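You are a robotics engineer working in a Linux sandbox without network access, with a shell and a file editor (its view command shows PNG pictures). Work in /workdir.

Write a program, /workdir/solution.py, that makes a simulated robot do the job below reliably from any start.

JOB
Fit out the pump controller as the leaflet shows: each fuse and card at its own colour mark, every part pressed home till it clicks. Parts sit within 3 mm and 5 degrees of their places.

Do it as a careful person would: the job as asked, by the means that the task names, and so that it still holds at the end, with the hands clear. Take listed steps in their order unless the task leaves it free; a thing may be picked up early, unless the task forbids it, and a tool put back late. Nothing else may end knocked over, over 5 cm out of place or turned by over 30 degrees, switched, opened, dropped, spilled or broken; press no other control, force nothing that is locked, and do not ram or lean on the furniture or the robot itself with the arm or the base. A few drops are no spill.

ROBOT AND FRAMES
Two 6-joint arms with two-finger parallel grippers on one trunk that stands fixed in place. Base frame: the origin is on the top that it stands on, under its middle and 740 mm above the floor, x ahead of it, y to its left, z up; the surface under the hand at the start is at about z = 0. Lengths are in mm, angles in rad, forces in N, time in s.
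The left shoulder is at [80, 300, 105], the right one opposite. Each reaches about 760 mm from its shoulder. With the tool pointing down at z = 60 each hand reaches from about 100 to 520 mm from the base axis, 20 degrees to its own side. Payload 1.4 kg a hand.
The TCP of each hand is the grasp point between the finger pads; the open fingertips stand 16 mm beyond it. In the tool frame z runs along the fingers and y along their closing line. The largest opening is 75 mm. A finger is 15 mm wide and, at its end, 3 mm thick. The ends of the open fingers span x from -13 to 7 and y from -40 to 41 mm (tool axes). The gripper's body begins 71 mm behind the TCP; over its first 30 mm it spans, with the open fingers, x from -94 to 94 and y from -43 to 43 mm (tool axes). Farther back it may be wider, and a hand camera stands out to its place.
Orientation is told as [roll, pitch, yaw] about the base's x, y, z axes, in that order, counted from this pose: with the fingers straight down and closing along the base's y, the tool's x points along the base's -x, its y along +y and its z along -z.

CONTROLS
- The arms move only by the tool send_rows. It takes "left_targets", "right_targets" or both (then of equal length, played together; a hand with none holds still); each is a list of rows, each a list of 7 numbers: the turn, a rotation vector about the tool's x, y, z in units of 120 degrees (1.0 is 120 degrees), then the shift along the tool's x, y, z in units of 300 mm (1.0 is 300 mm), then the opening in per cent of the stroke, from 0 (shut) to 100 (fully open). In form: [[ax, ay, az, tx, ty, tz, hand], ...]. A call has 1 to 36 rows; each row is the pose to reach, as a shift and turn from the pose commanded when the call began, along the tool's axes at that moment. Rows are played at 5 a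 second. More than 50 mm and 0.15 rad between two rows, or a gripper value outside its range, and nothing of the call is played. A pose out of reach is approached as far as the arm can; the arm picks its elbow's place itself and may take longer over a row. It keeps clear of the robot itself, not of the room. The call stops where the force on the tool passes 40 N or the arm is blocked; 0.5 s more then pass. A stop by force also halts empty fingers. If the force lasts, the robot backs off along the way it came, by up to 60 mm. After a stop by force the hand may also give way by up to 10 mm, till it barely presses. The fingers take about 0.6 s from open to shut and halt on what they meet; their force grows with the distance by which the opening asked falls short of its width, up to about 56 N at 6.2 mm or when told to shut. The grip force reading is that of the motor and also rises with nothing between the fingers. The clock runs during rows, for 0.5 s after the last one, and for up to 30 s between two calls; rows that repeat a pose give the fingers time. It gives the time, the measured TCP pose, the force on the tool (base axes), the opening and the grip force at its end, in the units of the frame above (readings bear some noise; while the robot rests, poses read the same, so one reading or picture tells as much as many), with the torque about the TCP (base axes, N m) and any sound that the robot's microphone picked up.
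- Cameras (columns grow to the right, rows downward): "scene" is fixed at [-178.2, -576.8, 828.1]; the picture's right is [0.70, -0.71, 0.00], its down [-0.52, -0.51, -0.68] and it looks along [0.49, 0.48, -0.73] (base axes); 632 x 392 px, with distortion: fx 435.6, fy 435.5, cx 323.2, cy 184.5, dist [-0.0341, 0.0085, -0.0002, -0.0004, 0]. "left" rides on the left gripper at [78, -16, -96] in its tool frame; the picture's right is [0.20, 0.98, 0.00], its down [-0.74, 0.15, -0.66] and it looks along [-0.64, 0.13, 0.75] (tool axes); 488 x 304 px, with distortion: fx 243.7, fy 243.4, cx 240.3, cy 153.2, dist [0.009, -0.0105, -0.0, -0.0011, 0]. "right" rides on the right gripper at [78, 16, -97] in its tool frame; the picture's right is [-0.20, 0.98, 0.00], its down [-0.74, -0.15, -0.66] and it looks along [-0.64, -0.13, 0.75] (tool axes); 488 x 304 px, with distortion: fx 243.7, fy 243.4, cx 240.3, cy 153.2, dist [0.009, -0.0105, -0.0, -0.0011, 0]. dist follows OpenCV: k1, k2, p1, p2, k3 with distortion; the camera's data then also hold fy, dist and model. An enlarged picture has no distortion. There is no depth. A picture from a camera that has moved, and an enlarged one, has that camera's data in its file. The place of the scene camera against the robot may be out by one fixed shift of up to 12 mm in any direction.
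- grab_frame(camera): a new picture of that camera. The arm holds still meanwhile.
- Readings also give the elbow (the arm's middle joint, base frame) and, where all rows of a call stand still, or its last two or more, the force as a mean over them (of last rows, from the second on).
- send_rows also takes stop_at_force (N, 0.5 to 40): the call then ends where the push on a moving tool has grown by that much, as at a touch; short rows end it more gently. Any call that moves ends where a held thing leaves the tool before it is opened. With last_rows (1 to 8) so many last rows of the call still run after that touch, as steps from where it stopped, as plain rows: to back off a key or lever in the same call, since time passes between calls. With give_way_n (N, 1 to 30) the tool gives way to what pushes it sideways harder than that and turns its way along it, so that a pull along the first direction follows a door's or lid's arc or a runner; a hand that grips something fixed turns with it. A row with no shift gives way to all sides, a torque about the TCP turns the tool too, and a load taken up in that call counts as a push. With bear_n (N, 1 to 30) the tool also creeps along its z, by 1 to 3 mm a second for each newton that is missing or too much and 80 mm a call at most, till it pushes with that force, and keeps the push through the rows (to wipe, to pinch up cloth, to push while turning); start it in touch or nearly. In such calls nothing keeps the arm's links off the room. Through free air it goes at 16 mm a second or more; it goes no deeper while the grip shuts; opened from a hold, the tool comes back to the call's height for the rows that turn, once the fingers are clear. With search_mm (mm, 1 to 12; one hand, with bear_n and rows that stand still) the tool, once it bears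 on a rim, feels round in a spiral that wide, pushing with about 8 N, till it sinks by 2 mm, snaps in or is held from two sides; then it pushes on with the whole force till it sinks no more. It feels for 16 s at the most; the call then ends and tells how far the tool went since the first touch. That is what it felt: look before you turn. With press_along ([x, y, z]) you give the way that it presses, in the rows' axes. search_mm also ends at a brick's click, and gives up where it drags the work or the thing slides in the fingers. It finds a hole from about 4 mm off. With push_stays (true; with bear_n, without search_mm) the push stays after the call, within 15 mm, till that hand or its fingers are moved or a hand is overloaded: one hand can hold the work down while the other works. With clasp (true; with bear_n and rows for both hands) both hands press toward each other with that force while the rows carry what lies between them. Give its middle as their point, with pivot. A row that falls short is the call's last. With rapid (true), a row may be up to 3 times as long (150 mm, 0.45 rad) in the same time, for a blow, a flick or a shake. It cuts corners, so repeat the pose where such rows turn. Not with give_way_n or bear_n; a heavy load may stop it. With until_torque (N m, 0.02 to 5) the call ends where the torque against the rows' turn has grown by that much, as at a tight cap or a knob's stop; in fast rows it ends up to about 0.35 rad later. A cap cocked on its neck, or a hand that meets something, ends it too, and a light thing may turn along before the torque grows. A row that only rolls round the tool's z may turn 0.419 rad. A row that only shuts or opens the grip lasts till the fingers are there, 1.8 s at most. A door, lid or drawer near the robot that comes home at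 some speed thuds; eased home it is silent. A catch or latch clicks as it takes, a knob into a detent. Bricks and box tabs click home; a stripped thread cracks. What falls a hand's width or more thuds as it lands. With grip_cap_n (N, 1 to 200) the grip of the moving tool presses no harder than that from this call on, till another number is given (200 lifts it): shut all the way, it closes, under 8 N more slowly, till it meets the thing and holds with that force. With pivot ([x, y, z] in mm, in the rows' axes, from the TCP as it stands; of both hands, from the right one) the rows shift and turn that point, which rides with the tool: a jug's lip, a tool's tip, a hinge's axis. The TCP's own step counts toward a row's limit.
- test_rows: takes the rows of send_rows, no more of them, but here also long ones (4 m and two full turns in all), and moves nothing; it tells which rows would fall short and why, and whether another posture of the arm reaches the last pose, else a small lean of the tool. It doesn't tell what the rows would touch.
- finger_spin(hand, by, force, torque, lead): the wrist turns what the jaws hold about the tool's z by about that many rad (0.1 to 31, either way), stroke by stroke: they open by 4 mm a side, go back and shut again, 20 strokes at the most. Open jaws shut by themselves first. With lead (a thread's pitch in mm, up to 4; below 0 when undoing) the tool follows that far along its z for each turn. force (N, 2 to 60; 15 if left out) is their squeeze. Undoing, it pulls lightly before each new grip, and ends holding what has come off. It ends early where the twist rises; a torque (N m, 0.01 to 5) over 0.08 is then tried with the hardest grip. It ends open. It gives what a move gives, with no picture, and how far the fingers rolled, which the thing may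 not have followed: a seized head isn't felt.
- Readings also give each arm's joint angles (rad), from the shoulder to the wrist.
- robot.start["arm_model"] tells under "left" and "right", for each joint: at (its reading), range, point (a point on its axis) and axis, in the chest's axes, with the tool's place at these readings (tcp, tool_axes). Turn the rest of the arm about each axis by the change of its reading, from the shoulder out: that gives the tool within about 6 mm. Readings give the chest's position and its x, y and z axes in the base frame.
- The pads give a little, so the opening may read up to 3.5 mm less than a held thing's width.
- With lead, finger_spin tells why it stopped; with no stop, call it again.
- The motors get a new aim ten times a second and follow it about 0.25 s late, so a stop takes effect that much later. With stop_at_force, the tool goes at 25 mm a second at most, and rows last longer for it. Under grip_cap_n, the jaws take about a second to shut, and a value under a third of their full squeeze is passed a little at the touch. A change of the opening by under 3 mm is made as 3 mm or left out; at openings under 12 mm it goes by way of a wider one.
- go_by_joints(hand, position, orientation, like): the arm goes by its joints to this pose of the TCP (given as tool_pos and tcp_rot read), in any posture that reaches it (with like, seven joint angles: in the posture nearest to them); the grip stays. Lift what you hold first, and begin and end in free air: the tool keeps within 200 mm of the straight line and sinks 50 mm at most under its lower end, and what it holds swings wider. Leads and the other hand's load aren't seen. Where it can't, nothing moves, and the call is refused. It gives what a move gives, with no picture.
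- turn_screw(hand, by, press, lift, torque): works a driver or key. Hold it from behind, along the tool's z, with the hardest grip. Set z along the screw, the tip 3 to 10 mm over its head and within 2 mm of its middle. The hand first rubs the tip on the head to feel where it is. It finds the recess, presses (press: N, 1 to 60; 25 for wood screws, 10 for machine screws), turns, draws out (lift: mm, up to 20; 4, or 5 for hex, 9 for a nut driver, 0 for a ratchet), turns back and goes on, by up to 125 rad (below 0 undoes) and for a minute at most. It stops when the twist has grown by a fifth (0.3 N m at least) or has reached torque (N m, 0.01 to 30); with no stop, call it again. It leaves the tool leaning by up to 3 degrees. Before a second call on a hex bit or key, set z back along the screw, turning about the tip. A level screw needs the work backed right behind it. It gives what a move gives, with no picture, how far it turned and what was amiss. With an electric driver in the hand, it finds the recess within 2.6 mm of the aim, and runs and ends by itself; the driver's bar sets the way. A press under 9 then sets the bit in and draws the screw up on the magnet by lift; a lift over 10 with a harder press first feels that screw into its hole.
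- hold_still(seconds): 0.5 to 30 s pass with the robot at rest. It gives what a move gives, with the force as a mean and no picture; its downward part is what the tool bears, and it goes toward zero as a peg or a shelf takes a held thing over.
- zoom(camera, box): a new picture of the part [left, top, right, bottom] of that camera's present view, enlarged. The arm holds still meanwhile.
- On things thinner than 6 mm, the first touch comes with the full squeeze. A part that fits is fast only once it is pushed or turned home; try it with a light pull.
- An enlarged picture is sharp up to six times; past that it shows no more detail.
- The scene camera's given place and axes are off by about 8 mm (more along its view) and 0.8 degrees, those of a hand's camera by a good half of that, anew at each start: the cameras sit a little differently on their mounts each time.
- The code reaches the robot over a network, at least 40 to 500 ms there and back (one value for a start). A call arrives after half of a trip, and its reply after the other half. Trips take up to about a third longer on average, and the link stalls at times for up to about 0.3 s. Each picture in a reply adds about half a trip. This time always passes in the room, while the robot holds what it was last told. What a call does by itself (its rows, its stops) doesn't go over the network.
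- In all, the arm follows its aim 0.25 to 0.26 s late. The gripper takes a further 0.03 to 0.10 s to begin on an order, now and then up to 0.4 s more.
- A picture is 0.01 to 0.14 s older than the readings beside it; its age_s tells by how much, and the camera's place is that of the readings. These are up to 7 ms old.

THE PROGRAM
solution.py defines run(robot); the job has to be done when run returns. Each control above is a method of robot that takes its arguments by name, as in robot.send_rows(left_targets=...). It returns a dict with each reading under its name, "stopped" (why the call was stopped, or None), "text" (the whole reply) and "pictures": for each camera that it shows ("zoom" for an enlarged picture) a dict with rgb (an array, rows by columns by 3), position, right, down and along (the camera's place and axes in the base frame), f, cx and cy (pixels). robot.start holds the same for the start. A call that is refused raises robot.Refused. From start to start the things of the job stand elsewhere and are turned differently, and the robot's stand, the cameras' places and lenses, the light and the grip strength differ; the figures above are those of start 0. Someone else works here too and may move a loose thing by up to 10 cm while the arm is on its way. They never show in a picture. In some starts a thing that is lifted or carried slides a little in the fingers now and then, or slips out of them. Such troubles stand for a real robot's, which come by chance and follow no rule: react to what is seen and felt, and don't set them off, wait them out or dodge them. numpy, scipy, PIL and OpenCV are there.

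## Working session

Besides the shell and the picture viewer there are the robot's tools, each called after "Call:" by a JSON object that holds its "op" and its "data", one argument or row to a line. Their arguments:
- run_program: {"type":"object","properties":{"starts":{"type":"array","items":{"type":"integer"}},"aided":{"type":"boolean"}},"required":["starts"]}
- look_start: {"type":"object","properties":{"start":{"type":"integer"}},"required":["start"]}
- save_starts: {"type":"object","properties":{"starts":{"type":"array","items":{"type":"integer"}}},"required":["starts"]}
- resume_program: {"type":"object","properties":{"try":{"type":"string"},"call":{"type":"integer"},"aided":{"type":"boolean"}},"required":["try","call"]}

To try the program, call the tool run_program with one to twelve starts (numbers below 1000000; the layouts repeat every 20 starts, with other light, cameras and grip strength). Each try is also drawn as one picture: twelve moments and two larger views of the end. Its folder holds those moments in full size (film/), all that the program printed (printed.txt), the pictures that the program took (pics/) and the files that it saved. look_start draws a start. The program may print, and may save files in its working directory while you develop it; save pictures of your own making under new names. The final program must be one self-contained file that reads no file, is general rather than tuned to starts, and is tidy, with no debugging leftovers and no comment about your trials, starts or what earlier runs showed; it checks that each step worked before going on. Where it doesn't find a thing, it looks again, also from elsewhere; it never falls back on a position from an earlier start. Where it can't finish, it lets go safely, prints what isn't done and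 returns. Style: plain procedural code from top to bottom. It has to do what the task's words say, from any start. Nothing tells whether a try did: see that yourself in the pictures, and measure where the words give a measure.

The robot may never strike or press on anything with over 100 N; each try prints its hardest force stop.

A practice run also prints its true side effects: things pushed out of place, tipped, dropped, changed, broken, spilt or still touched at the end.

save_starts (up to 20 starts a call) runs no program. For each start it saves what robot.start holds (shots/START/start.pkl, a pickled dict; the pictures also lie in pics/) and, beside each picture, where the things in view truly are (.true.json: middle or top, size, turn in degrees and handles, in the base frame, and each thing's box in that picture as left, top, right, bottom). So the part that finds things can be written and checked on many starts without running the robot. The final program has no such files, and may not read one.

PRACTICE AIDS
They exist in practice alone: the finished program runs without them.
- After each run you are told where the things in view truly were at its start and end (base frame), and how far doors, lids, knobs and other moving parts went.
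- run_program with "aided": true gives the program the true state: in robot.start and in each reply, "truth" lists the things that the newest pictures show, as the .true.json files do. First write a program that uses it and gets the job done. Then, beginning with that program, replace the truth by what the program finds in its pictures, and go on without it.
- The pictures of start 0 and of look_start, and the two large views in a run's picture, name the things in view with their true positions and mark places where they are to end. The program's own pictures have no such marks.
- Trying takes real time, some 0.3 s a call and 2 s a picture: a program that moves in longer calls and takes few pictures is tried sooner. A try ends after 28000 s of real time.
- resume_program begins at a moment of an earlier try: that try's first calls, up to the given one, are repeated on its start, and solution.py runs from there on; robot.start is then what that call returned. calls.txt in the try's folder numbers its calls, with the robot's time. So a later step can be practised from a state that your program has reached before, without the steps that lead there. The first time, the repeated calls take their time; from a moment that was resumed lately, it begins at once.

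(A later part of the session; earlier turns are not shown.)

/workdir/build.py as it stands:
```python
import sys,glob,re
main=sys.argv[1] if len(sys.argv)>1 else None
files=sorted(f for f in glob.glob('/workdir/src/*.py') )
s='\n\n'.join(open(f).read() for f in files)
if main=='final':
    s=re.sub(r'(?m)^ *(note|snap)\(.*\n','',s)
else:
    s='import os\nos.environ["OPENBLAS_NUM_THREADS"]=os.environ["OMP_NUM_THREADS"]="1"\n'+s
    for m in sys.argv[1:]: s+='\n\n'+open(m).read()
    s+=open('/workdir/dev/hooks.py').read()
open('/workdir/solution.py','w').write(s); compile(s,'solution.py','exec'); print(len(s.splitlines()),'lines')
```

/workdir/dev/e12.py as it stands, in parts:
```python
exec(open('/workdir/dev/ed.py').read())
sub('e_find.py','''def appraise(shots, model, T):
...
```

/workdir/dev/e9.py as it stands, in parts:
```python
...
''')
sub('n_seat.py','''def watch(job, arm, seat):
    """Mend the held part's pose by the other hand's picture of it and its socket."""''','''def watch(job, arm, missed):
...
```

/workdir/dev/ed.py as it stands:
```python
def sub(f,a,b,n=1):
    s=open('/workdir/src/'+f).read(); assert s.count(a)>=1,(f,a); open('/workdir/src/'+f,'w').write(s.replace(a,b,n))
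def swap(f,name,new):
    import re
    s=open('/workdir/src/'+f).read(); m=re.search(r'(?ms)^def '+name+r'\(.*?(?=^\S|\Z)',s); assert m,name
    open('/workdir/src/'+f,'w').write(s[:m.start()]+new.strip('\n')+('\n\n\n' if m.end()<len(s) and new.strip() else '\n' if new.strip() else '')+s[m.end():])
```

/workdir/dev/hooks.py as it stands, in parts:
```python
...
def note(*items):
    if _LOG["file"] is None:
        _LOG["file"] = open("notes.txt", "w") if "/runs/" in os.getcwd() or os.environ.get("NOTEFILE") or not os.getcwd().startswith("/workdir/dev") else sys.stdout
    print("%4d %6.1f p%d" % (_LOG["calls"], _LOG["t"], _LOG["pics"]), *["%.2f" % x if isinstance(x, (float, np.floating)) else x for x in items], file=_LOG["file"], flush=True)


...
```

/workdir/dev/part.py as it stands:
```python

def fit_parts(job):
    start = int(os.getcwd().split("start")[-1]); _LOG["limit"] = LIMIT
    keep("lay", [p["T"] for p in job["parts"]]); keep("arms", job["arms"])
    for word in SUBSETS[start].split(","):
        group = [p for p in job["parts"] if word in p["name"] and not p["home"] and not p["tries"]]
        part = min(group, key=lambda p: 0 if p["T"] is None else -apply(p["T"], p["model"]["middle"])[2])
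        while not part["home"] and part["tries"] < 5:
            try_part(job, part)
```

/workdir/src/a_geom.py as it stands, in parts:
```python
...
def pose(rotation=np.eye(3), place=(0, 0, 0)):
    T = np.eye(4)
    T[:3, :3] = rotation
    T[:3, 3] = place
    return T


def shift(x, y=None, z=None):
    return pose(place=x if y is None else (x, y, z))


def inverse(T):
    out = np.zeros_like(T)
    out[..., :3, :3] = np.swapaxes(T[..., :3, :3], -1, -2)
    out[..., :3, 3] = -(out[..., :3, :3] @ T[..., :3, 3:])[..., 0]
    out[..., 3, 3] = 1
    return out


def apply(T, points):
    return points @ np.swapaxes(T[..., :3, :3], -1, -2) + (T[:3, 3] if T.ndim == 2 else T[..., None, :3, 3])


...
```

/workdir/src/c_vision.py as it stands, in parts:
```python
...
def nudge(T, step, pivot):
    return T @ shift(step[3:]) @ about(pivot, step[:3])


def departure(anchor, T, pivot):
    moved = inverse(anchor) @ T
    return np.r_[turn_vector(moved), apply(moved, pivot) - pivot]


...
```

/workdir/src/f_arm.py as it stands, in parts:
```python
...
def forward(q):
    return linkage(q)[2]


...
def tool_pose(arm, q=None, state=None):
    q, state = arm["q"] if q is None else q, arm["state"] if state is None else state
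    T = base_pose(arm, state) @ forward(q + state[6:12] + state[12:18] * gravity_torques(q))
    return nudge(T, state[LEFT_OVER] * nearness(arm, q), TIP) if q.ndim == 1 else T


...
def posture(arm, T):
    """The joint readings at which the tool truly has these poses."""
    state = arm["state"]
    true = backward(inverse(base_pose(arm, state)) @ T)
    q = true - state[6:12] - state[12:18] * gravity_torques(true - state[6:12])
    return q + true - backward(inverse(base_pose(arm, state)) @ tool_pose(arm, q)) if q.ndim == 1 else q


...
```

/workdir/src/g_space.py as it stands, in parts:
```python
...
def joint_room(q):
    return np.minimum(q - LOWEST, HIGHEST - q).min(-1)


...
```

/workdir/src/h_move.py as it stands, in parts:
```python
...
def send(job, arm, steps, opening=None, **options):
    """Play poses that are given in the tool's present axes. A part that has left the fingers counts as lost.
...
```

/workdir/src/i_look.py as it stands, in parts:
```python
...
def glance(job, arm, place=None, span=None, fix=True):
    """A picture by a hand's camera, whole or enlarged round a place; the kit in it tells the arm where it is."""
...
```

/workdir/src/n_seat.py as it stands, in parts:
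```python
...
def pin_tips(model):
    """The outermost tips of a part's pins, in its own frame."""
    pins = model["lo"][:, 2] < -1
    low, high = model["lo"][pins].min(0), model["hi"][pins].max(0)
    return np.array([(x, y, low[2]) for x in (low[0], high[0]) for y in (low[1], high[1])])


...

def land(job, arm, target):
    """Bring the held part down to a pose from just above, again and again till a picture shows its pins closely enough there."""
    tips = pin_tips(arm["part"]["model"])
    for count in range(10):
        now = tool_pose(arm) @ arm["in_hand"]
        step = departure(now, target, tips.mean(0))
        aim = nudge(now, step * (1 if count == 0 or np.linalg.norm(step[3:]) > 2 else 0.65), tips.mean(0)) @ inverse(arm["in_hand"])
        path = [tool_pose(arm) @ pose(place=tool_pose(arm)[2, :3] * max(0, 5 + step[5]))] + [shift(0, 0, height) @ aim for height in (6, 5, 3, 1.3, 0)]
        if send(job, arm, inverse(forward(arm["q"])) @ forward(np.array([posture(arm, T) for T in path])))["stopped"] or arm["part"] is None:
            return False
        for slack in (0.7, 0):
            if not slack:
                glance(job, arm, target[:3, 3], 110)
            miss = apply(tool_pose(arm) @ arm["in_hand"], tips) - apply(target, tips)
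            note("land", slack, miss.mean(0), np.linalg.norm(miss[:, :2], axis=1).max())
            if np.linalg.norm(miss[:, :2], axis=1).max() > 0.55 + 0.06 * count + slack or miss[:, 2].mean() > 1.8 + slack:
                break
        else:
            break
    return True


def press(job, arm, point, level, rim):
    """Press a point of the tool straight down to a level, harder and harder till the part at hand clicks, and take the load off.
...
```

```bash
cd /workdir; grep -l Traceback runs/*/notes.txt; grep -l REFUSED runs/02*/notes.txt; cat > dev/e13.py <<'E'
exec(open('/workdir/dev/ed.py').read())
swap('n_seat.py','land','''def land(job, arm, target):
    """Bring the held part down to a pose from just above, again and again till a picture shows its pins closely enough there."""
    tips = pin_tips(arm["part"]["model"])
    for count in range(10):
        now = tool_pose(arm) @ arm["in_hand"]
        step = departure(now, target, tips.mean(0))
        aim = nudge(now, step * (1 if count == 0 or np.linalg.norm(step[3:]) > 2 else 0.65), tips.mean(0)) @ inverse(arm["in_hand"])
        poses = [tool_pose(arm) @ pose(place=tool_pose(arm)[2, :3] * max(0, 5 + step[5]))] + [shift(0, 0, height) @ aim for height in (6, 5, 3, 1.3, 0)]
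        path = np.array([posture(arm, T) for T in poses])
        if joint_room(path[-1]) < -0.08 or send(job, arm, inverse(forward(arm["q"])) @ forward(path))["stopped"] or arm["part"] is None:
            return False
        for slack in (0.7, 0):
            if not slack:
                glance(job, arm, target[:3, 3], 110)
            miss = apply(tool_pose(arm) @ arm["in_hand"], tips) - apply(target, tips)
            aside = np.linalg.norm(miss[:, :2], axis=1).max()
            note("land", slack, miss.mean(0), aside)
            if aside > 0.55 + 0.06 * count + slack or miss[:, 2].mean() > 1.8 + slack:
                break
        else:
            break
    return aside < 3
''')
E
python dev/e13.py; cat src/i_look.py
```

```text
runs/011_start18/notes.txt
runs/012_start11/notes.txt
runs/012_start5/notes.txt
runs/013_start27/notes.txt
runs/013_start4/notes.txt
runs/013_start5/notes.txt
runs/013_start7/notes.txt
runs/013_start8/notes.txt
runs/015_start20/notes.txt
runs/015_start22/notes.txt
runs/015_start26/notes.txt
runs/015_start28/notes.txt
runs/015_start31/notes.txt
runs/015_start37/notes.txt
# ---------------------------------------------------------------- taking pictures

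HAND_PICTURE = np.array([488.0, 304.0])
LINK_MASKS = (solid(block("hidden", 0, 0, 88, 214, 0, 8) + block("hidden", 4, 0, 100, 90, 0, 140)),
              solid(block("hidden", 132, 0, 360, 104, -50, 50)), solid(block("hidden", 126, 0, 350, 104, -50, 105)),
              solid([("hidden", (-115, -50, -290), (0, 50, -81))]), solid([("hidden", HAND_BOXES[2, 0], HAND_BOXES[2, 1])]))
STAND_MASK = solid(block("hidden", -15, 20, 120, 120, 0, 90))


def view_of(picture):
    image = cv2.GaussianBlur(picture["rgb"].astype(np.float32) / 255, (0, 0), 0.7)
    return dict(rgb=picture["rgb"], image=image, f=picture["f"], c=np.array([picture["cx"], picture["cy"]]))


def set_camera(view, camera):
    view.update(camera=camera, up=camera[2, :3])


def robot_masks(job, arm, margin, bare=None):
    """The robot's own body, as it may show in this arm's camera; one arm's hand may be left bare.

    The links' masks are roomy, so one that is right by the lens would hide far too much."""
    links, hands = [(STAND_MASK, arm["stand"])], []
    for each in job["arms"].values():
        base, T = base_pose(each, each["state"]), tool_pose(each)
        q = each["q"] + each["state"][6:12]
        points = linkage(q)[0]
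        links += [(LINK_MASKS[0], each["stand"] @ each["foot"])]
        links += [(LINK_MASKS[i], base @ pose(spun(2, q[0]) @ spun(1, q[1:i + 1].sum()), points[i])) for i in (1, 2)[:2 - (each is arm)]]
        hands += [(hand_mask(round(each["width"] * 2) / 2, margin if each is arm else 4), T)] * (each is not bare)
        hands += [(mask, T) for mask in LINK_MASKS[3:] if each is not arm]
    eye = apply(tool_pose(arm), arm["mount"][:3, 3])
    return hands + [(mask, T) for mask, T in links if box_gap(apply(inverse(T), eye), mask["lo"], mask["hi"]).min() > 25]


def part_pose(job, part):
    for arm in job["arms"].values():
        if arm["part"] is part:
            return tool_pose(arm) @ arm["in_hand"]
    return part["T"]


def other_parts(job, *but):
    return [(part["model"], part_pose(job, part)) for part in job["parts"] if part["T"] is not None and all(part is not each for each in but)]


def finger_line(view, T, width):
    """Points on the fingers' contours that the hand's camera sees."""
    eye, points, ways = inverse(T)[:3, 3], [], []
    z = -FINGER_DEPTH[:8]
    back, front, thick = finger_section(z)
    for side in (-1, 1):
        runs = [np.c_[front, side * (width / 2 + thick), z][1:], np.array([(7, side * (width / 2 + y), 16) for y in (0.3, 1.4)])]
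        if width > 10 and width / 2 - side * eye[1] > 8:
            runs.append(np.c_[np.r_[5, back], side * (width / 2 + 2.33 * np.maximum(-np.r_[16, z], 0) / 34), np.r_[16, z]][::-1])
        for run in runs:
            for a, b in zip(run, run[1:]):
                points += [a + (b - a) * share for share in (0.15, 0.38, 0.62, 0.85)]
                ways += [unit(b - a) * side] * 4
    points = np.array(points)
    pixels = project(view, apply(T, points))
    across = unit(project(view, apply(T, points + 0.1 * np.array(ways))) - pixels)[:, ::-1] * (1, -1)
    return dict(points=points, pixels=pixels, across=across, change=np.full(points.shape, 0.35))


def measure_mount(job, arm):
    """Find where the camera sits on the hand, from the fingertips at three openings."""
    shots = []
    for opening in (75, 42, 15):
        send(job, arm, [np.eye(4)] * 3, opening)
        shots.append((picture_of(job, arm, np.array([245, 138]), np.array([250, 156])), arm["width"]))

    def seen(state):
        return inverse(mount_pose(arm, state))

    anchor, H = sensitivity(arm, seen, TIP)
    offsets, contrast = np.array(list(itertools.product(np.arange(-14, 14.1, 1.4), repeat=3))), 0
    for view, width in shots:
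        contour = finger_line(view, anchor, width)
        light = np.log(cv2.GaussianBlur(view["image"], (0, 0), 1.5).max(2) + 0.05)
        pixels = project(view, apply(anchor, contour["points"] + offsets[:, None]))
        step = sample(light, pixels + contour["across"] * 4) - sample(light, pixels - contour["across"] * 4)
        contrast = contrast + np.clip(step, -0.5, 0.5).sum((1, 2))
    T, prior = anchor @ shift(offsets[contrast.argmax()]), np.linalg.inv(H @ arm["doubt"] @ H.T)
    for reach in (6, 4, 3, 2, 2):
        contours = [finger_line(view, T, width) for view, width in shots]
        rows = np.concatenate([edge_rows(view, T, contour, TIP) for (view, _), contour in zip(shots, contours)])
        offset, clear = np.concatenate([match_edges(view, contour, reach) for (view, _), contour in zip(shots, contours)], 1)
        step, info = robust_step(rows, offset, clear ** 2, reach, prior, departure(anchor, T, TIP))
        T = nudge(T, step, TIP)
    support = np.mean(clear * np.exp(-0.5 * (offset - rows @ step) ** 2))
    note("mount", arm["name"], support, departure(anchor, T, TIP))
    if support > 0.35:
        learn(arm, seen, TIP, dict(T=T, info=info))
    return support > 0.35


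def locate(job, arm, view, model=KIT):
    """Fit the kit, or the board alone, to a picture and teach the arm's filter with it."""
    def seen(state):
        return inverse(tool_pose(arm, state=state) @ mount_pose(arm, state))

    forget(arm)
    pivot = apply(tool_pose(arm), TIP)
    anchor, H = sensitivity(arm, seen, pivot)
    doubt = H @ arm["doubt"] @ H.T
    set_camera(view, inverse(anchor))
    others = placed(robot_masks(job, arm, 1.5) + other_parts(job), view["camera"])
    blur = view["f"] * (np.sqrt(np.trace(doubt[:3, :3])) + np.sqrt(np.trace(doubt[3:, 3:])) / 200)
    T, reach = anchor, int(np.clip(2 * blur, 3, 12))
    if blur > 6 and view["f"] < 300:
        T = inverse(best_turn(view, [(KIT, anchor)] + others, min(13, 2 * blur / view["f"] / DEG))) @ anchor
    reaches = [r for r in (12, 9, 6, 4) if r <= reach] + [3, 2, 2]
    fit = fit_edges([(view, np.eye(4), others)], model, T, np.linalg.inv(doubt), reaches, pivot, anchor)
    step = departure(anchor, fit["T"], pivot)
    good = fit["support"] > 0.36 and fit["count"] > (25 if arm["fixes"] else 300) and step @ np.linalg.solve(doubt, step) < 150
    note("fix", arm["name"], good, fit["support"], fit["count"], blur, step[:3] / DEG, step[3:])
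    if good:
        learn(arm, seen, pivot, fit)
        arm.update(fixes=arm["fixes"] + 1, misses=0)
    elif fit["count"] > 200:
        arm["misses"] += 1
        arm["doubt"] = arm["doubt"] + np.diag(KIT_SLIP ** 2) * (4 ** min(arm["misses"] - 1, 3) - 1)
    set_camera(view, inverse(seen(arm["state"])))
    return good


def balance(arm, view, things):
    """Take the camera's colour cast out of a picture; the mat tells the cast."""
    if len(arm["hues"]) < 9 and view["fixed"]:
        pixels = pixel_grid(view, 9)
        pixels = pixels[cast(view, placed(things, view["camera"]), pixels)["colour"] == MAT]
        if len(pixels) > 100:
            hue = np.median(sample(view["image"], pixels[:, None])[:, 0], 0) / ALBEDO[MAT]
            arm["hues"].append(hue / hue.mean())
    if arm["hues"]:
        view["image"] = view["image"] / np.median(arm["hues"], 0).astype(np.float32)


def picture_of(job, arm, middle=HAND_PICTURE / 2, size=HAND_PICTURE):
    return view_of(job["robot"].zoom(camera=arm["name"], box=np.r_[middle - size / 2, middle + size / 2].tolist())["pictures"]["zoom"])


def glance(job, arm, place=None, span=None, fix=True):
    """A picture by a hand's camera, whole or enlarged round a place; the kit in it tells the arm where it is."""
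    size, middle = HAND_PICTURE, HAND_PICTURE / 2
    if place is not None:
        lens, spot = job["lenses"][arm["name"]], apply(inverse(tool_pose(arm) @ mount_pose(arm)), place)
        size = HAND_PICTURE * np.clip(span * lens["f"] / max(spot[2], 30) / HAND_PICTURE[1], 1 / 6, 1)
        middle = np.clip(project(lens, spot), size / 2, HAND_PICTURE - size / 2)
    view = picture_of(job, arm, middle, size)
    model = BOARD if place is not None and (np.abs(place[:2]) < BOARD_SIZE / 2).all() else KIT
    view["fixed"] = fix and (locate(job, arm, view, model) or place is not None and locate(job, arm, picture_of(job, arm), model))
    set_camera(view, tool_pose(arm) @ mount_pose(arm))
    return view


def photograph(job, arm, place=None, span=None, subjects=(), fix=True):
    """A picture that is ready for finding parts in it. If the other hand holds the subject, its fingers ride with that."""
    view, other = glance(job, arm, place, span, fix), other_arm(job, arm)
    holder = other if any(other["part"] is part for part in subjects) else None
    view["robot"] = robot_masks(job, arm, 1.5 if place is None else 0.6, holder)
    view["things"] = [(KIT, np.eye(4))] + view["robot"] + other_parts(job, *subjects)
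    view["riders"] = [(hand_mask(round(holder["width"] * 2) / 2, 0.6), inverse(holder["in_hand"]))] if holder else []
    balance(arm, view, view["things"])
    background(view, view["things"], [(hand_mask(round(holder["width"]), 5), tool_pose(holder))] if holder else [])
    return view


def find_kit(start):
    """The robot's frame in the kit's frame, roughly, from the scene camera."""
    picture = start["pictures"]["scene"]
    camera = camera_pose(picture)
    K = np.array([[picture["f"], 0, picture["cx"]], [0, picture.get("fy", picture["f"]), picture["cy"]], [0, 0, 1]])
    image = cv2.undistort(picture["rgb"], K, np.array(picture.get("dist", np.zeros(5)), float))
    view = view_of(dict(picture, rgb=image))
    x, y = np.meshgrid(np.arange(-116, 206, 8.0), np.arange(-380, 381, 8.0))
    above = dict(f=2000.0, c=np.zeros(2), up=-EZ)
    hit = cast(above, [(KIT, pose(DOWN, (0, 0, 2000)))], np.c_[-x.ravel(), y.ravel()])
    points, wanted = np.c_[x.ravel(), y.ravel(), 2000 - hit["depth"]], tones(shaded(above, hit))
    tone = tones(cv2.GaussianBlur(view["image"], (0, 0), 1.0))
    tone -= np.median(tone.reshape(-1, 3), 0) - tones(ALBEDO[TABLE] * 0.85)
    best = np.array([330.0, 0, 0])
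    for spans, counts, skip in (((80, 440, 0.2), (9, 45, 5), 5), ((14, 14, 0.06), (8, 8, 7), 1)):
        places = best + np.array(list(itertools.product(*map(np.linspace, np.negative(spans), spans, counts))))
        kits = inverse(camera) @ np.array([pose(turn(yaw * EZ), (a, b, 0)) for a, b, yaw in places])
        seen = sample(tone, project(view, apply(kits, points[::skip])))
        bare = np.exp(-0.5 * ((seen - tones(ALBEDO[TABLE]))[..., :2] ** 2).sum(2))
        best = places[(np.exp(-0.25 * ((seen - wanted[::skip]) ** 2).sum(2)) - bare).sum(1).argmax()]
    return inverse(pose(turn(best[2] * EZ), (best[0], best[1], 0)))


def in_sight(job, arm, cameras, points):
    """For each camera pose and point: pixels per mm on the bench there, or 0 where the shut fingers or the frame hide it."""
    lens = job["lenses"][arm["name"]]
    local = apply(inverse(cameras), points)
    u, v = np.moveaxis(project(lens, local), -1, 0)
    tip = project(lens, apply(inverse(mount_pose(arm)), TIP))
    free = (u > 25) & (u < 463) & (v > 22) & (v < 250) & (v < tip[1] - 25 + 1.1 * np.abs(u - tip[0])) & (local[..., 2] > 60)
    distance = np.linalg.norm(local, axis=-1)
    return free * lens["f"] / distance * (cameras[..., 2, 3, None] / distance) ** 1.5


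def lookouts(job, arm, count, heights):
    """Random postures from which the camera looks down on the bench."""
    chance = job["chance"]
    q = chance.uniform((-1.5, -2.5, 0.6, 0.2, -1.1, -1.95), (1.5, -0.6, 2.5, 1.72, 1.1, 1.95), (count, 6))
    T = tool_pose(arm, q)
    cameras = T @ mount_pose(arm)
    keep = (cameras[:, 2, 3] > heights[0]) & (cameras[:, 2, 3] < heights[1]) & (cameras[:, 2, 2] < -0.7)
    keep[keep] = lowest_point(arm, T[keep]) > TRAVEL_HEIGHT + (10 if arm["fixes"] else 40)
    other = other_arm(job, arm)
    keep[keep] = np.minimum(room_gap(arm, q[keep]), arms_gap(arm, q[keep], other, tucked(0.3 * SIDES[other["name"]])) - 40) > 25
    return q[keep], cameras[keep]


def first_fix(job, arm):
    """Look at the backplane till the arm knows where it is."""
    board = np.array(list(itertools.product(range(-90, 91, 30), range(-240, 241, 40), [20])), float)
    q, cameras = lookouts(job, arm, 30000, (220, 320))
    worth = in_sight(job, arm, cameras, board).sum(1)
    for _ in range(8):
        best = worth.argmax()
        if travel(job, arm, q[best], 0):
            glance(job, arm)
        worth = worth * (1 - 0.5 * np.exp(-np.sum((q - q[best]) ** 2, 1)))
        if arm["fixes"] >= 3:
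            return True
    return arm["fixes"] > 0


def sweep(job, spots, times):
    """Pictures that show each spot on the bench so many times, as far as the arms can."""
    options = [(arm, *lookouts(job, arm, 40000, (150, 260))) for arm in job["arms"].values()]
    quality = np.clip((np.concatenate([in_sight(job, arm, cameras, spots) for arm, _, cameras in options]) - 0.45) / 0.55, 0, 1)
    choices = [(arm, each) for arm, q, _ in options for each in q]
    wanted, chosen, views = np.full(len(spots), float(times)), [], []
    while len(chosen) < 30:
        gain = np.minimum(quality, wanted).sum(1)
        best = gain.argmax()
        if gain[best] < max(0.012 * len(spots), 0.2):
            break
        chosen.append(choices[best])
        wanted = np.maximum(wanted - quality[best], 0)
        quality[[arm is choices[best][0] and np.abs(q - choices[best][1]).max() < 0.3 for arm, q in choices]] = 0
    for arm in job["arms"].values():
        stops = [q for owner, q in chosen if owner is arm]
        if stops:
            park(job, other_arm(job, arm))
        while stops:
            q = stops.pop(int(np.argmin([np.linalg.norm(stop - arm["q"]) for stop in stops])))
            if travel(job, arm, q, 0):
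                views.append(photograph(job, arm))
    return views


SIGHT_LINES = np.array([turn(bearing * DEG * EZ) @ turn(slope * DEG * EY) @ -EZ for slope in (12, 30, 46, 60) for bearing in range(0, 360, 30)])
SIGHT_AXES = np.array([[facing(way) @ turn(spin * DEG * EZ) @ turn(-0.3 * EX) for spin in range(0, 360, 20)] for way in SIGHT_LINES])


def shown_shares(things, model, T, points):
    """For each line of sight: the share of some points of a part that other things do not hide."""
    shares, lens = [], dict(f=1000.0, c=np.zeros(2))
    for way in SIGHT_LINES:
        scene = placed([(model, T)] + things, pose(facing(way), apply(T, model["middle"]) - 200 * way))
        shares.append(np.mean(cast(lens, scene, project(lens, apply(scene[0][1], points * 0.99)))["thing"] == 0))
    return np.array(shares)


def viewpoints(job, place, costs):
    """Arms, postures and lines of sight for a close look at a place, the best first. Costs rate the lines for each arm."""
    found = []
    for name, distance in itertools.product(costs, (200, 260)):
        arm, cameras = job["arms"][name], np.tile(np.eye(4), SIGHT_AXES.shape[:2] + (1, 1))
        cameras[..., :3, :3], cameras[..., :3, 3] = SIGHT_AXES, place - distance * SIGHT_LINES[:, None]
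        T = cameras @ inverse(mount_pose(arm))
        q = posture(arm, T)
        cost = costs[name][:, None] + 0.3 * np.abs(q - arm["q"]).max(-1) + distance / 100
        cost[(joint_room(q) < 0.03) | (lowest_point(arm, T) < TRAVEL_HEIGHT - 3) | (np.minimum(room_gap(arm, q), own_gap(arm, q, 0)) < 14)] = np.inf
        found += [(cost[i, j], arm, q[i, j], SIGHT_LINES[i]) for i, j in zip(*np.nonzero(cost < cost.min(1, keepdims=True) + 0.15))]
    return [each[1:] for each in sorted(found, key=lambda each: each[0])]


def close_look(job, part, place, taken, rivals):
    """An enlarged picture of a part near a place, from another side than the lines of sight taken; its own is added to them."""
    model, T = part["model"], shift(place - part["model"]["middle"]) if part["T"] is None else part["T"]
    cost = 2 * (1 + SIGHT_LINES[:, 2]) + sum(4 * np.exp(-np.sum((SIGHT_LINES - way) ** 2, 1) / 0.5) for way in taken)
    cost -= 4 * shown_shares([(KIT, np.eye(4)), (STAND_MASK, job["stand"])] + other_parts(job, part, *rivals), model, T, model["skin"][::3])
    for arm, q, way in viewpoints(job, place, dict.fromkeys(SIDES, cost))[:12:3]:
        other = other_arm(job, arm)
        if (np.linalg.norm(balls(other, other["q"]) - place + way * np.arange(0, 201, 40)[:, None, None], axis=2) < BALL_RADII + 35).any():
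            park(job, other)
        if travel(job, arm, q, 0):
            taken.append(way)
            return photograph(job, arm, place, np.linalg.norm(model["size"]) * 1.2 + 25, [part] + rivals)
    return None


def new_job(robot):
    start = robot.start
    stand = find_kit(start)
    lenses = {name: dict(f=start["pictures"][name]["f"], c=np.array([start["pictures"][name][key] for key in ("cx", "cy")])) for name in SIDES}
    parts = [dict(name=name, model=MODELS[name], T=None, place=None, latched=False, home=False, tries=0, doubts=0, failures=[], leads=[], refuted=[])
             for name in ORDER]
    return dict(robot=robot, stand=stand, arms={name: new_arm(name, start, stand) for name in SIDES}, lenses=lenses,
                chance=np.random.default_rng(1), parts=parts, at_hand={})


def calibrate(job):
    for arm in job["arms"].values():
        park(job, arm)
    for arm in job["arms"].values():
        for _ in range(3):
            if measure_mount(job, arm):
                break
            travel(job, arm, job["chance"].permutation(lookouts(job, arm, 5000, (180, 260))[0])[0])
        if not first_fix(job, arm):
            return False
        arm["stand"] = shift((tool_pose(arm) - arm["foot"] @ forward(arm["q"]))[:3, 3] * (1, 1, 0))
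        park(job, arm)
    job["stand"] = shift(np.mean([arm["stand"][:3, 3] for arm in job["arms"].values()], 0))
    for arm in job["arms"].values():
        arm["stand"] = job["stand"]
    return True


def bench_spots():
    return np.array(list(itertools.product(range(-225, 206, 30), range(-515, 486, 30), [15])), float)
```

```bash
cd /workdir; cat src/k_survey.py src/b_kit.py
```

```text
# ---------------------------------------------------------------- finding where the parts lie

MAP_CELL = 3.0
MAP_POINTS = np.stack(np.meshgrid(*map(np.arange, *BENCH, [MAP_CELL] * 2), [13.0], indexing="ij"), -1)[:, :, 0]
MAP_POINTS[(np.abs(MAP_POINTS[..., :2]) < (85, 145)).all(2), 2] += 16
TELLING = {"wireless": "purple", "converter": "metal", "processor": "card", "cooler": "brass", "plug": "green", "relay": "black",
           **{colour + " fuse": colour for colour in FUSE_COLOURS}, **{colour + " card": "card" for colour in CARD_COLOURS}}
LOOKALIKES = {"converter": "relay", "green fuse": "plug", "processor": "white card"}


def sharpness(view, points):
    """Pixels per mm at points on the bench; 0 where the view does not show them."""
    local = apply(inverse(view["camera"]), points)
    distance = np.linalg.norm(local, axis=-1)
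    shown = cv2.remap(view["open"], np.float32(project(view, local) / 2 - 0.25).reshape(len(points), -1, 2), None, cv2.INTER_NEAREST)
    return shown.reshape(distance.shape) * (local[..., 2] > 40) * view["f"] / distance * (view["camera"][2, 3] / distance)


def colour_maps(views, colours):
    """Maps of the bench: for each colour, how well it fits what the known things do not explain; and where edges are unexplained."""
    total, weight = 0, 0.1
    for view in views:
        worth = np.minimum(sharpness(view, MAP_POINTS), 1.5)[..., None] ** 3
        votes = np.maximum(evidence(view, [list(COLOURS).index(colour) for colour in colours]), 0)
        pixels = project(view, apply(inverse(view["camera"]), MAP_POINTS)) / 2 - 0.25
        total, weight = total + worth * np.dstack([sample(layer, pixels) for layer in (*cv2.split(votes), view["busy"])]), weight + worth
    return dict(zip(colours + ["edges"], np.moveaxis(total / weight, -1, 0)))


def likely_places(job, layer, name, count):
    size = np.sort(MODELS[name]["size"])[1]
    bench = ((MAP_POINTS[..., 0] < 210) | (np.abs(MAP_POINTS[..., 1]) > 250)) & (MAP_POINTS[..., 0] > -295)
    heat = cv2.GaussianBlur(layer * bench, (0, 0), size / 3 / MAP_CELL)
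    for arm in job["arms"].values():
        heat[(np.abs(MAP_POINTS - apply(job["stand"], arm["foot"][:3, 3])) < (52, 112, 99)).all(2)] = 0
    places = []
    while len(places) < count and heat.max() > 0.08:
        places.append(MAP_POINTS.reshape(-1, 3)[heat.argmax()])
        heat[np.linalg.norm(MAP_POINTS - places[-1], axis=2) < size * 0.8 + 4] = 0
    return places


def best_views(views, place, count):
    round_it = place + 7 * np.array(list(itertools.product(range(-2, 3), range(-2, 3), [0])))
    worth = np.array([scales.mean() * np.mean(scales > 0) ** 3 for scales in (sharpness(view, round_it) for view in views)])
    return [views[i] for i in np.argsort(-worth)[:count] if worth[i] > 0.5 * worth.max()]


def explain(view, model, T):
    """Count a part among the known things of a view."""
    local = inverse(view["camera"]) @ T
    flat = project(view, apply(local, model["skin"])) / 2 - 0.25
    if apply(local, model["middle"])[2] > 40:
        mask = np.zeros(view["known"].shape, np.uint8)
        cv2.fillConvexPoly(mask, cv2.convexHull(np.int32(flat + 0.5)), 1)
        tone = view["tone"][mask > 0]
        view["known"][mask > 0] = np.max([view["known"][mask > 0]] + [likelihood(tone, colour) for colour in np.unique(model["colour"])], 0)
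        view["busy"][cv2.dilate(mask, np.ones((7, 7))) > 0] = 0
        view["things"] = view["things"] + [(model, T)]


def convincing(fit):
    return fit["colour"] > 0.55 and fit["support"] > 0.28 or fit["colour"] > -0.35 and fit["support"] > 0.46


def spot_some(job, views, missing, by_edges):
    """Give these parts the best places that the views show; the plainest go first."""
    names = [part["name"] for part in missing]
    maps = colour_maps(views, sorted({TELLING[name] for name in names}))
    guesses = []
    for name in dict.fromkeys(names):
        places = likely_places(job, maps["edges"], name, len(names) + 4) if by_edges else []
        places += likely_places(job, maps[TELLING[name]], name, sum(TELLING[other] == TELLING[name] for other in names) + 3 - by_edges)
        guesses += [dict(name=name, place=place) for place in places]
        guesses += [dict(name=name, place=np.array(top), holder=True) for kind, top, _ in HOLDERS if kind == MODELS[name]["kind"]]
    refuted = [(part["name"], place) for part in missing for place in part["refuted"]]
    guesses = leads = [dict(guess, worth=np.inf, promise=0, stale=True) for guess in guesses
                       if not any(name == guess["name"] and np.linalg.norm((place - guess["place"])[:2]) < 12 for name, place in refuted)]
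    while guesses:
        guess = max(guesses, key=lambda each: each["worth"])
        model = MODELS[guess["name"]]
        if guess["stale"]:
            shown = best_views(views, guess["place"], 2)
            fits = shown and ([refine(shown, model, shift(guess["place"]))] if "holder" in guess else identify(shown, guess["name"], guess["place"], 4))
            fits = [fit for fit in fits if fit["colour"] > 0.3 or convincing(fit)]
            guess.update(fits[0] if fits else dict(worth=0), stale=False)
            guess["promise"] = max(guess["promise"], guess["worth"])
            continue
        if guess["worth"] < 100:
            break
        note("spotted", guess["name"], apply(guess["T"], model["middle"]), guess["T"][2, :3], guess["worth"], guess["colour"], guess["support"])
        next(part for part in missing if part["name"] == guess["name"] and part["T"] is None)["T"] = guess["T"]
        for view in views:
            explain(view, model, guess["T"])
        wanted = [part["name"] for part in missing if part["T"] is None]
        guesses = [each for each in guesses if each is not guess and each["name"] in wanted]
        for each in guesses:
            reach = np.linalg.norm(model["size"]) + np.linalg.norm(MODELS[each["name"]]["size"])
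            each["stale"] |= np.linalg.norm(each["place"] - guess["place"]) < reach / 2
    for part in missing:
        part["leads"] = [guess["place"] for guess in sorted(leads, key=lambda each: -each["promise"])
                         if guess["name"] == part["name"] and (guess["promise"] > 30 or "holder" not in guess)]


def spot_parts(job, views):
    """Find the parts that have no place. The converter is as grey as the bench, so it is sought among what the others leave."""
    for last in (False, True):
        missing = [part for part in job["parts"] if part["T"] is None and (last or part["name"] != "converter")]
        if missing and views:
            spot_some(job, views, missing, last)


def settle(part, T, eye):
    """Take a measured pose as the part's; one that is nearly in a holder or nearly on the kit is taken to be just so."""
    model, resting = part["model"], lowered(part["model"], T, eye)
    held = [shift(top) @ twin for kind, top, _ in HOLDERS for twin in model["twins"] if kind == model["kind"]]
    part["T"] = next((each for each in held if max(np.divide(gap(T, each), (1.2, 2))) < 1), resting if gap(T, resting)[0] < 3.2 else T)
    part["place"] = apply(part["T"], model["middle"])


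def study(job, part, place):
    """Look at a place closely, from several sides, till the part's pose is plain. False if the part is not there."""
    model, views, taken = part["model"], [], []
    known = [] if part["T"] is None else [part["T"]]
    rivals = [] if known else [other for other in job["parts"] if other["T"] is not None and not other["home"]
                               and np.linalg.norm(apply(other["T"], other["model"]["middle"]) - place) < 14]
    while len(views) < 4:
        view = close_look(job, part, place, taken, rivals)
        if view is None:
            break
        views.append(view)
        fits = weigh(views, part["name"], place, known)
        note("study", part["name"], apply(fits[0]["T"], model["middle"]), fits[0]["T"][2, :3], np.array([fit["worth"] for fit in fits[:3]]), fits[0]["colour"], fits[0]["support"], fits[0]["newest"]["colour"])
        snap("study", view, model, fits[0]["T"])
        if fits[0]["colour"] < 0.1 and fits[0]["support"] < 0.36 or len(views) > 1 and not convincing(fits[0]):
            break
        known, place = [fit["T"] for fit in fits[:4]], apply(fits[0]["T"], model["middle"])
        if len(views) > 1 and (len(fits) == 1 or fits[0]["worth"] - fits[1]["worth"] > min(150, 0.15 * fits[0]["worth"])):
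            break
    part["T"] = None
    if not views or not convincing(fits[0]):
        part["refuted"].append(place)
        return False
    T = max((fits[0]["T"] @ twin for twin in model["twins"]), key=lambda each: each[:3, 0] @ (3, 2, 1))
    if fits[0]["newest"]["colour"] < 0.2 and fits[0]["newest"]["support"] < 0.4:
        return False
    for other in job["parts"]:
        alike = other["model"]["kind"] == model["kind"] and other["name"] != part["name"] and not other["home"]
        if alike or any(other is rival for rival in rivals):
            fit = refine(views, other["model"], T) if alike else identify(views, other["name"], place)[0]
            if fit["worth"] > refine(views, model, T)["worth"] * 1.03:
                note("it is", other["name"])
                part["refuted"].append(place)
                part["leads"] += [] if other["T"] is None else [apply(other["T"], other["model"]["middle"])]
                other["T"] = fit["T"]
                return False
    if part["name"] in LOOKALIKES and identify(views, LOOKALIKES[part["name"]], place)[0]["worth"] > refine(views, model, T)["worth"] * 1.03:
        note("it is a", LOOKALIKES[part["name"]])
        part["refuted"].append(place)
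        return False
    for rival in rivals:
        rival.update(T=None, place=None)
    settle(part, T, views[0]["camera"][:3, 3])
    return True


def find_part(job, part):
    """Make sure of a part's pose: where it was last seen, then round that place, then all over the bench."""
    part["refuted"] = []
    if part["T"] is not None:
        part["place"] = apply(part["T"], part["model"]["middle"])
    for reach in (0, 135, 2000):
        if reach == 2000 or reach and part["place"] is not None:
            note("search", part["name"], reach, part["place"])
            spots = bench_spots()
            spot_parts(job, sweep(job, spots if reach == 2000 else spots[np.linalg.norm((spots - part["place"])[:, :2], axis=1) < reach], 2))
        if part["T"] is not None and study(job, part, apply(part["T"], part["model"]["middle"])):
            return True
        if reach or part["place"] is None:
            leads = [place for place in part["leads"] if all(np.linalg.norm(place - other) > 12 for other in part["refuted"])]
            part["leads"] = []
            if any(study(job, part, place) for place in leads[:3]):
                return True
    return False
# ---------------------------------------------------------------- the kit, as boxes
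# The kit's frame has its origin on the bench under the backplane's middle; x points away from the robot.

COLOURS = {
    "table": (.58, .58, .58), "mat": (.41, .50, .57), "pcb": (.17, .27, .40), "pink": (.78, .58, .62),
    "black": (.19, .20, .21), "hole": (.08, .08, .08), "grey": (.48, .49, .51), "steel": (.62, .62, .62),
    "white": (.80, .80, .78), "green": (.26, .55, .26), "red": (.75, .18, .16), "yellow": (.78, .62, .15),
    "blue": (.16, .33, .66), "card": (.15, .38, .22), "gold": (.65, .50, .20), "purple": (.42, .14, .38),
    "orange": (.80, .42, .15), "maroon": (.32, .22, .23), "brass": (.50, .38, .12), "pit": (.12, .22, .12),
    "metal": (.62, .62, .62), "label": (.72, .72, .71), "print": (.40, .40, .41), "hidden": (.15, .15, .15)}
ALBEDO = np.array(list(COLOURS.values()), np.float32)
TABLE, MAT, HIDDEN = 0, 1, len(COLOURS) - 1
FICKLE = np.isin(list(COLOURS), ("metal", "gold", "label", "print"))
BENCH = (-300, -660), (240, 600)
MAT_TOP, BOARD_TOP = 8.0, 21.3
BOARD_SIZE = np.array([186.5, 306.5])


def block(colour, x, y, long_x, long_y, bottom, top):
    return [(colour, (x - long_x / 2, y - long_y / 2, bottom), (x + long_x / 2, y + long_y / 2, top))]


def paint(colour, x, y, long_x, long_y, z):
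    return block(colour, x, y, long_x, long_y, z, z + 0.03)


def frame(colour, x, y, long_x, long_y, wall, bottom, top, corner=0):
    rows = []
    for side in (-1, 1):
        rows += block(colour, x + side * (long_x - wall) / 2, y, wall, long_y - 2 * corner, bottom, top)
        rows += block(colour, x, y + side * (long_y - wall) / 2, long_x - 2 * corner, wall, bottom, top)
    return rows


HOLES = {
    "card": [(0, 8.5, 2.25, 30.65), (0, -17, 2.25, 13.65)],
    "converter": [(x, 11, 1.65, 1.65) for x in (-5, 5)] + [(x, -11, 1.65, 1.65) for x in (-8, 0, 8)],
    "relay": [(8.4, 0, 1.5, 7), (0, 8.4, 7, 1.5), (0, -8.4, 7, 1.5), (-7, 0, 7, 1.5)],
    "fuse": [(0, y, 1.5, 5.8) for y in (-4.6, 4.6)],
    "processor": [(x, (8.5 - i) * 2.54, 1.43, 1.43) for x, n in ((14, 16), (-14, 18)) for i in range(n)],
    "wireless": [((i - 4.5) * 2.54, y, 1.43, 1.43) for y, n in ((9.5, 10), (-9.5, 8)) for i in range(n)],
    "cooler": [(0, y, 3.65, 3.65) for y in (-15.5, 15.5)]}
FUSE_COLOURS, CARD_COLOURS = ("red", "yellow", "blue", "green"), ("red", "white", "yellow")
CHANNELS = [-14 - 36 * i for i in range(4)]
# Sockets and holders: kind, middle of the top face, size.
SOCKETS = ([("wireless", (-50, 32, 30), (30, 25)), ("converter", (54, 30, 30), (25, 32)),
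            ("processor", (-50, 98, 30), (33, 52))]
           + [("fuse", (2, y, 30), (11, 24)) for y in CHANNELS]
           + [("plug", (-50, y, 31.1), (10.9, 23.1)) for y in CHANNELS]
           + [("relay", (54, y, 34.1), (29.3, 29.3)) for y in CHANNELS]
           + [("card", (x, 98, 31.1), (9, 59.7)) for x in (66, 35, 4)])
HOLDERS = ([("converter", (116.5, 321.9, 17), (28.1, 35.1)), ("processor", (52.6, 321.9, 17), (36.1, 55.1)),
            ("cooler", (-9.3, 321.9, 15), (25.1, 41.1)), ("wireless", (-73.2, 321.9, 17), (33.1, 28.1))]
           + [("card", (x, 221.9, 17.9), (12.2, 63.2)) for x in (66.7, 0.8, -65.1)]
           + [(kind, (x, y, top), size) for y in (-191.8, -247.8, -303.8, -357.8) for kind, x, top, size in
              (("relay", 64.7, 20.9, (32.2, 32.2)), ("fuse", -5.2, 16.9, (14.1, 27.1)), ("plug", -67.1, 17.9, (13.8, 26.1)))])
PRINTED_FRAMES = [(116.3, 321.8, 37.2, 49.2), (52.5, 321.8, 45.1, 69.4), (-9.4, 321.8, 35.3, 53.2), (-73.2, 321.8, 45.3, 41.2),
                  (0.6, 221.9, 161, 81.4), (64.5, -274.9, 47.2, 207.2), (-5.3, -274.9, 31.3, 207.2), (-68.2, -274.9, 33.2, 207.2)]


def socket_rows(kind, place, size, bottom, colour, hole_colour):
    x, y, top = place
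    if kind == "plug":
        return frame(colour, x, y, *size, (size[0] - 7.03) / 2, bottom, top)
    rows = block(colour, x, y, *size, bottom, top)
    for dx, dy, long_x, long_y in HOLES[kind]:
        rows += paint(hole_colour, x + dx, y + dy, long_x, long_y, top)
    return rows


def kit_rows():
    rows = block("black", 44.4, 0, 327.6, 768, 0, 7.9) + paint("mat", 44.4, 0, 327.6, 768, 7.94)
    rows += frame("yellow", 44.4, 0, 321.2, 761, 1.8, MAT_TOP, MAT_TOP + 0.03, 5)
    for printed in PRINTED_FRAMES:
        rows += frame("white", *printed, 1.3, MAT_TOP, MAT_TOP + 0.03, 3)
    for a, b in itertools.product((-1, 1), repeat=2):
        rows += block("white", a * 96 - 0.2, b * 147.9, 4.6, 21, MAT_TOP, 12.4)
        rows += block("white", a * 87.85 - 0.2, b * 156.1, 21, 4.6, MAT_TOP, 12.4)
    for holder in HOLDERS:
        rows += socket_rows(*holder, MAT_TOP, "pink", "maroon")
    rows += block("steel", -0.2, 0, 185.1, 305.3, MAT_TOP, 13.4) + block("pcb", -0.1, 0, 169.9, 290, 19.7, BOARD_TOP)
    for socket in SOCKETS:
        rows += socket_rows(*socket, BOARD_TOP, {"relay": "grey", "plug": "green"}.get(socket[0], "black"), "hole")
    for colour, y in zip(FUSE_COLOURS, CHANNELS):
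        rows += paint(colour, -7.05, y, 4.2, 22.2, BOARD_TOP) + paint("black", -27.7, y, 4.5, 7.5, BOARD_TOP)
    for colour, x in zip(CARD_COLOURS, (66, 35, 4)):
        rows += paint(colour, x, 134.5, 9.3, 7.25, BOARD_TOP)
    return rows + paint("black", -11.7, 34, 7.1, 14.4, BOARD_TOP) + block("hidden", 4, 34, 8, 19, BOARD_TOP, 33)
```

```bash
cd /workdir; cat > dev/sub.py <<'E'
LIMIT = 900
SUBSETS = {130: "green fuse,plug,plug,plug", 132: "green fuse,yellow fuse,relay", 134: "plug,plug,plug,plug", 139: "plug,plug,plug,plug"}
E
python build.py dev/part.py dev/sub.py; df -h /workdir | tail -1
```

```text
2729 lines
/dev/vda        252G   12G   70G  15% /
```

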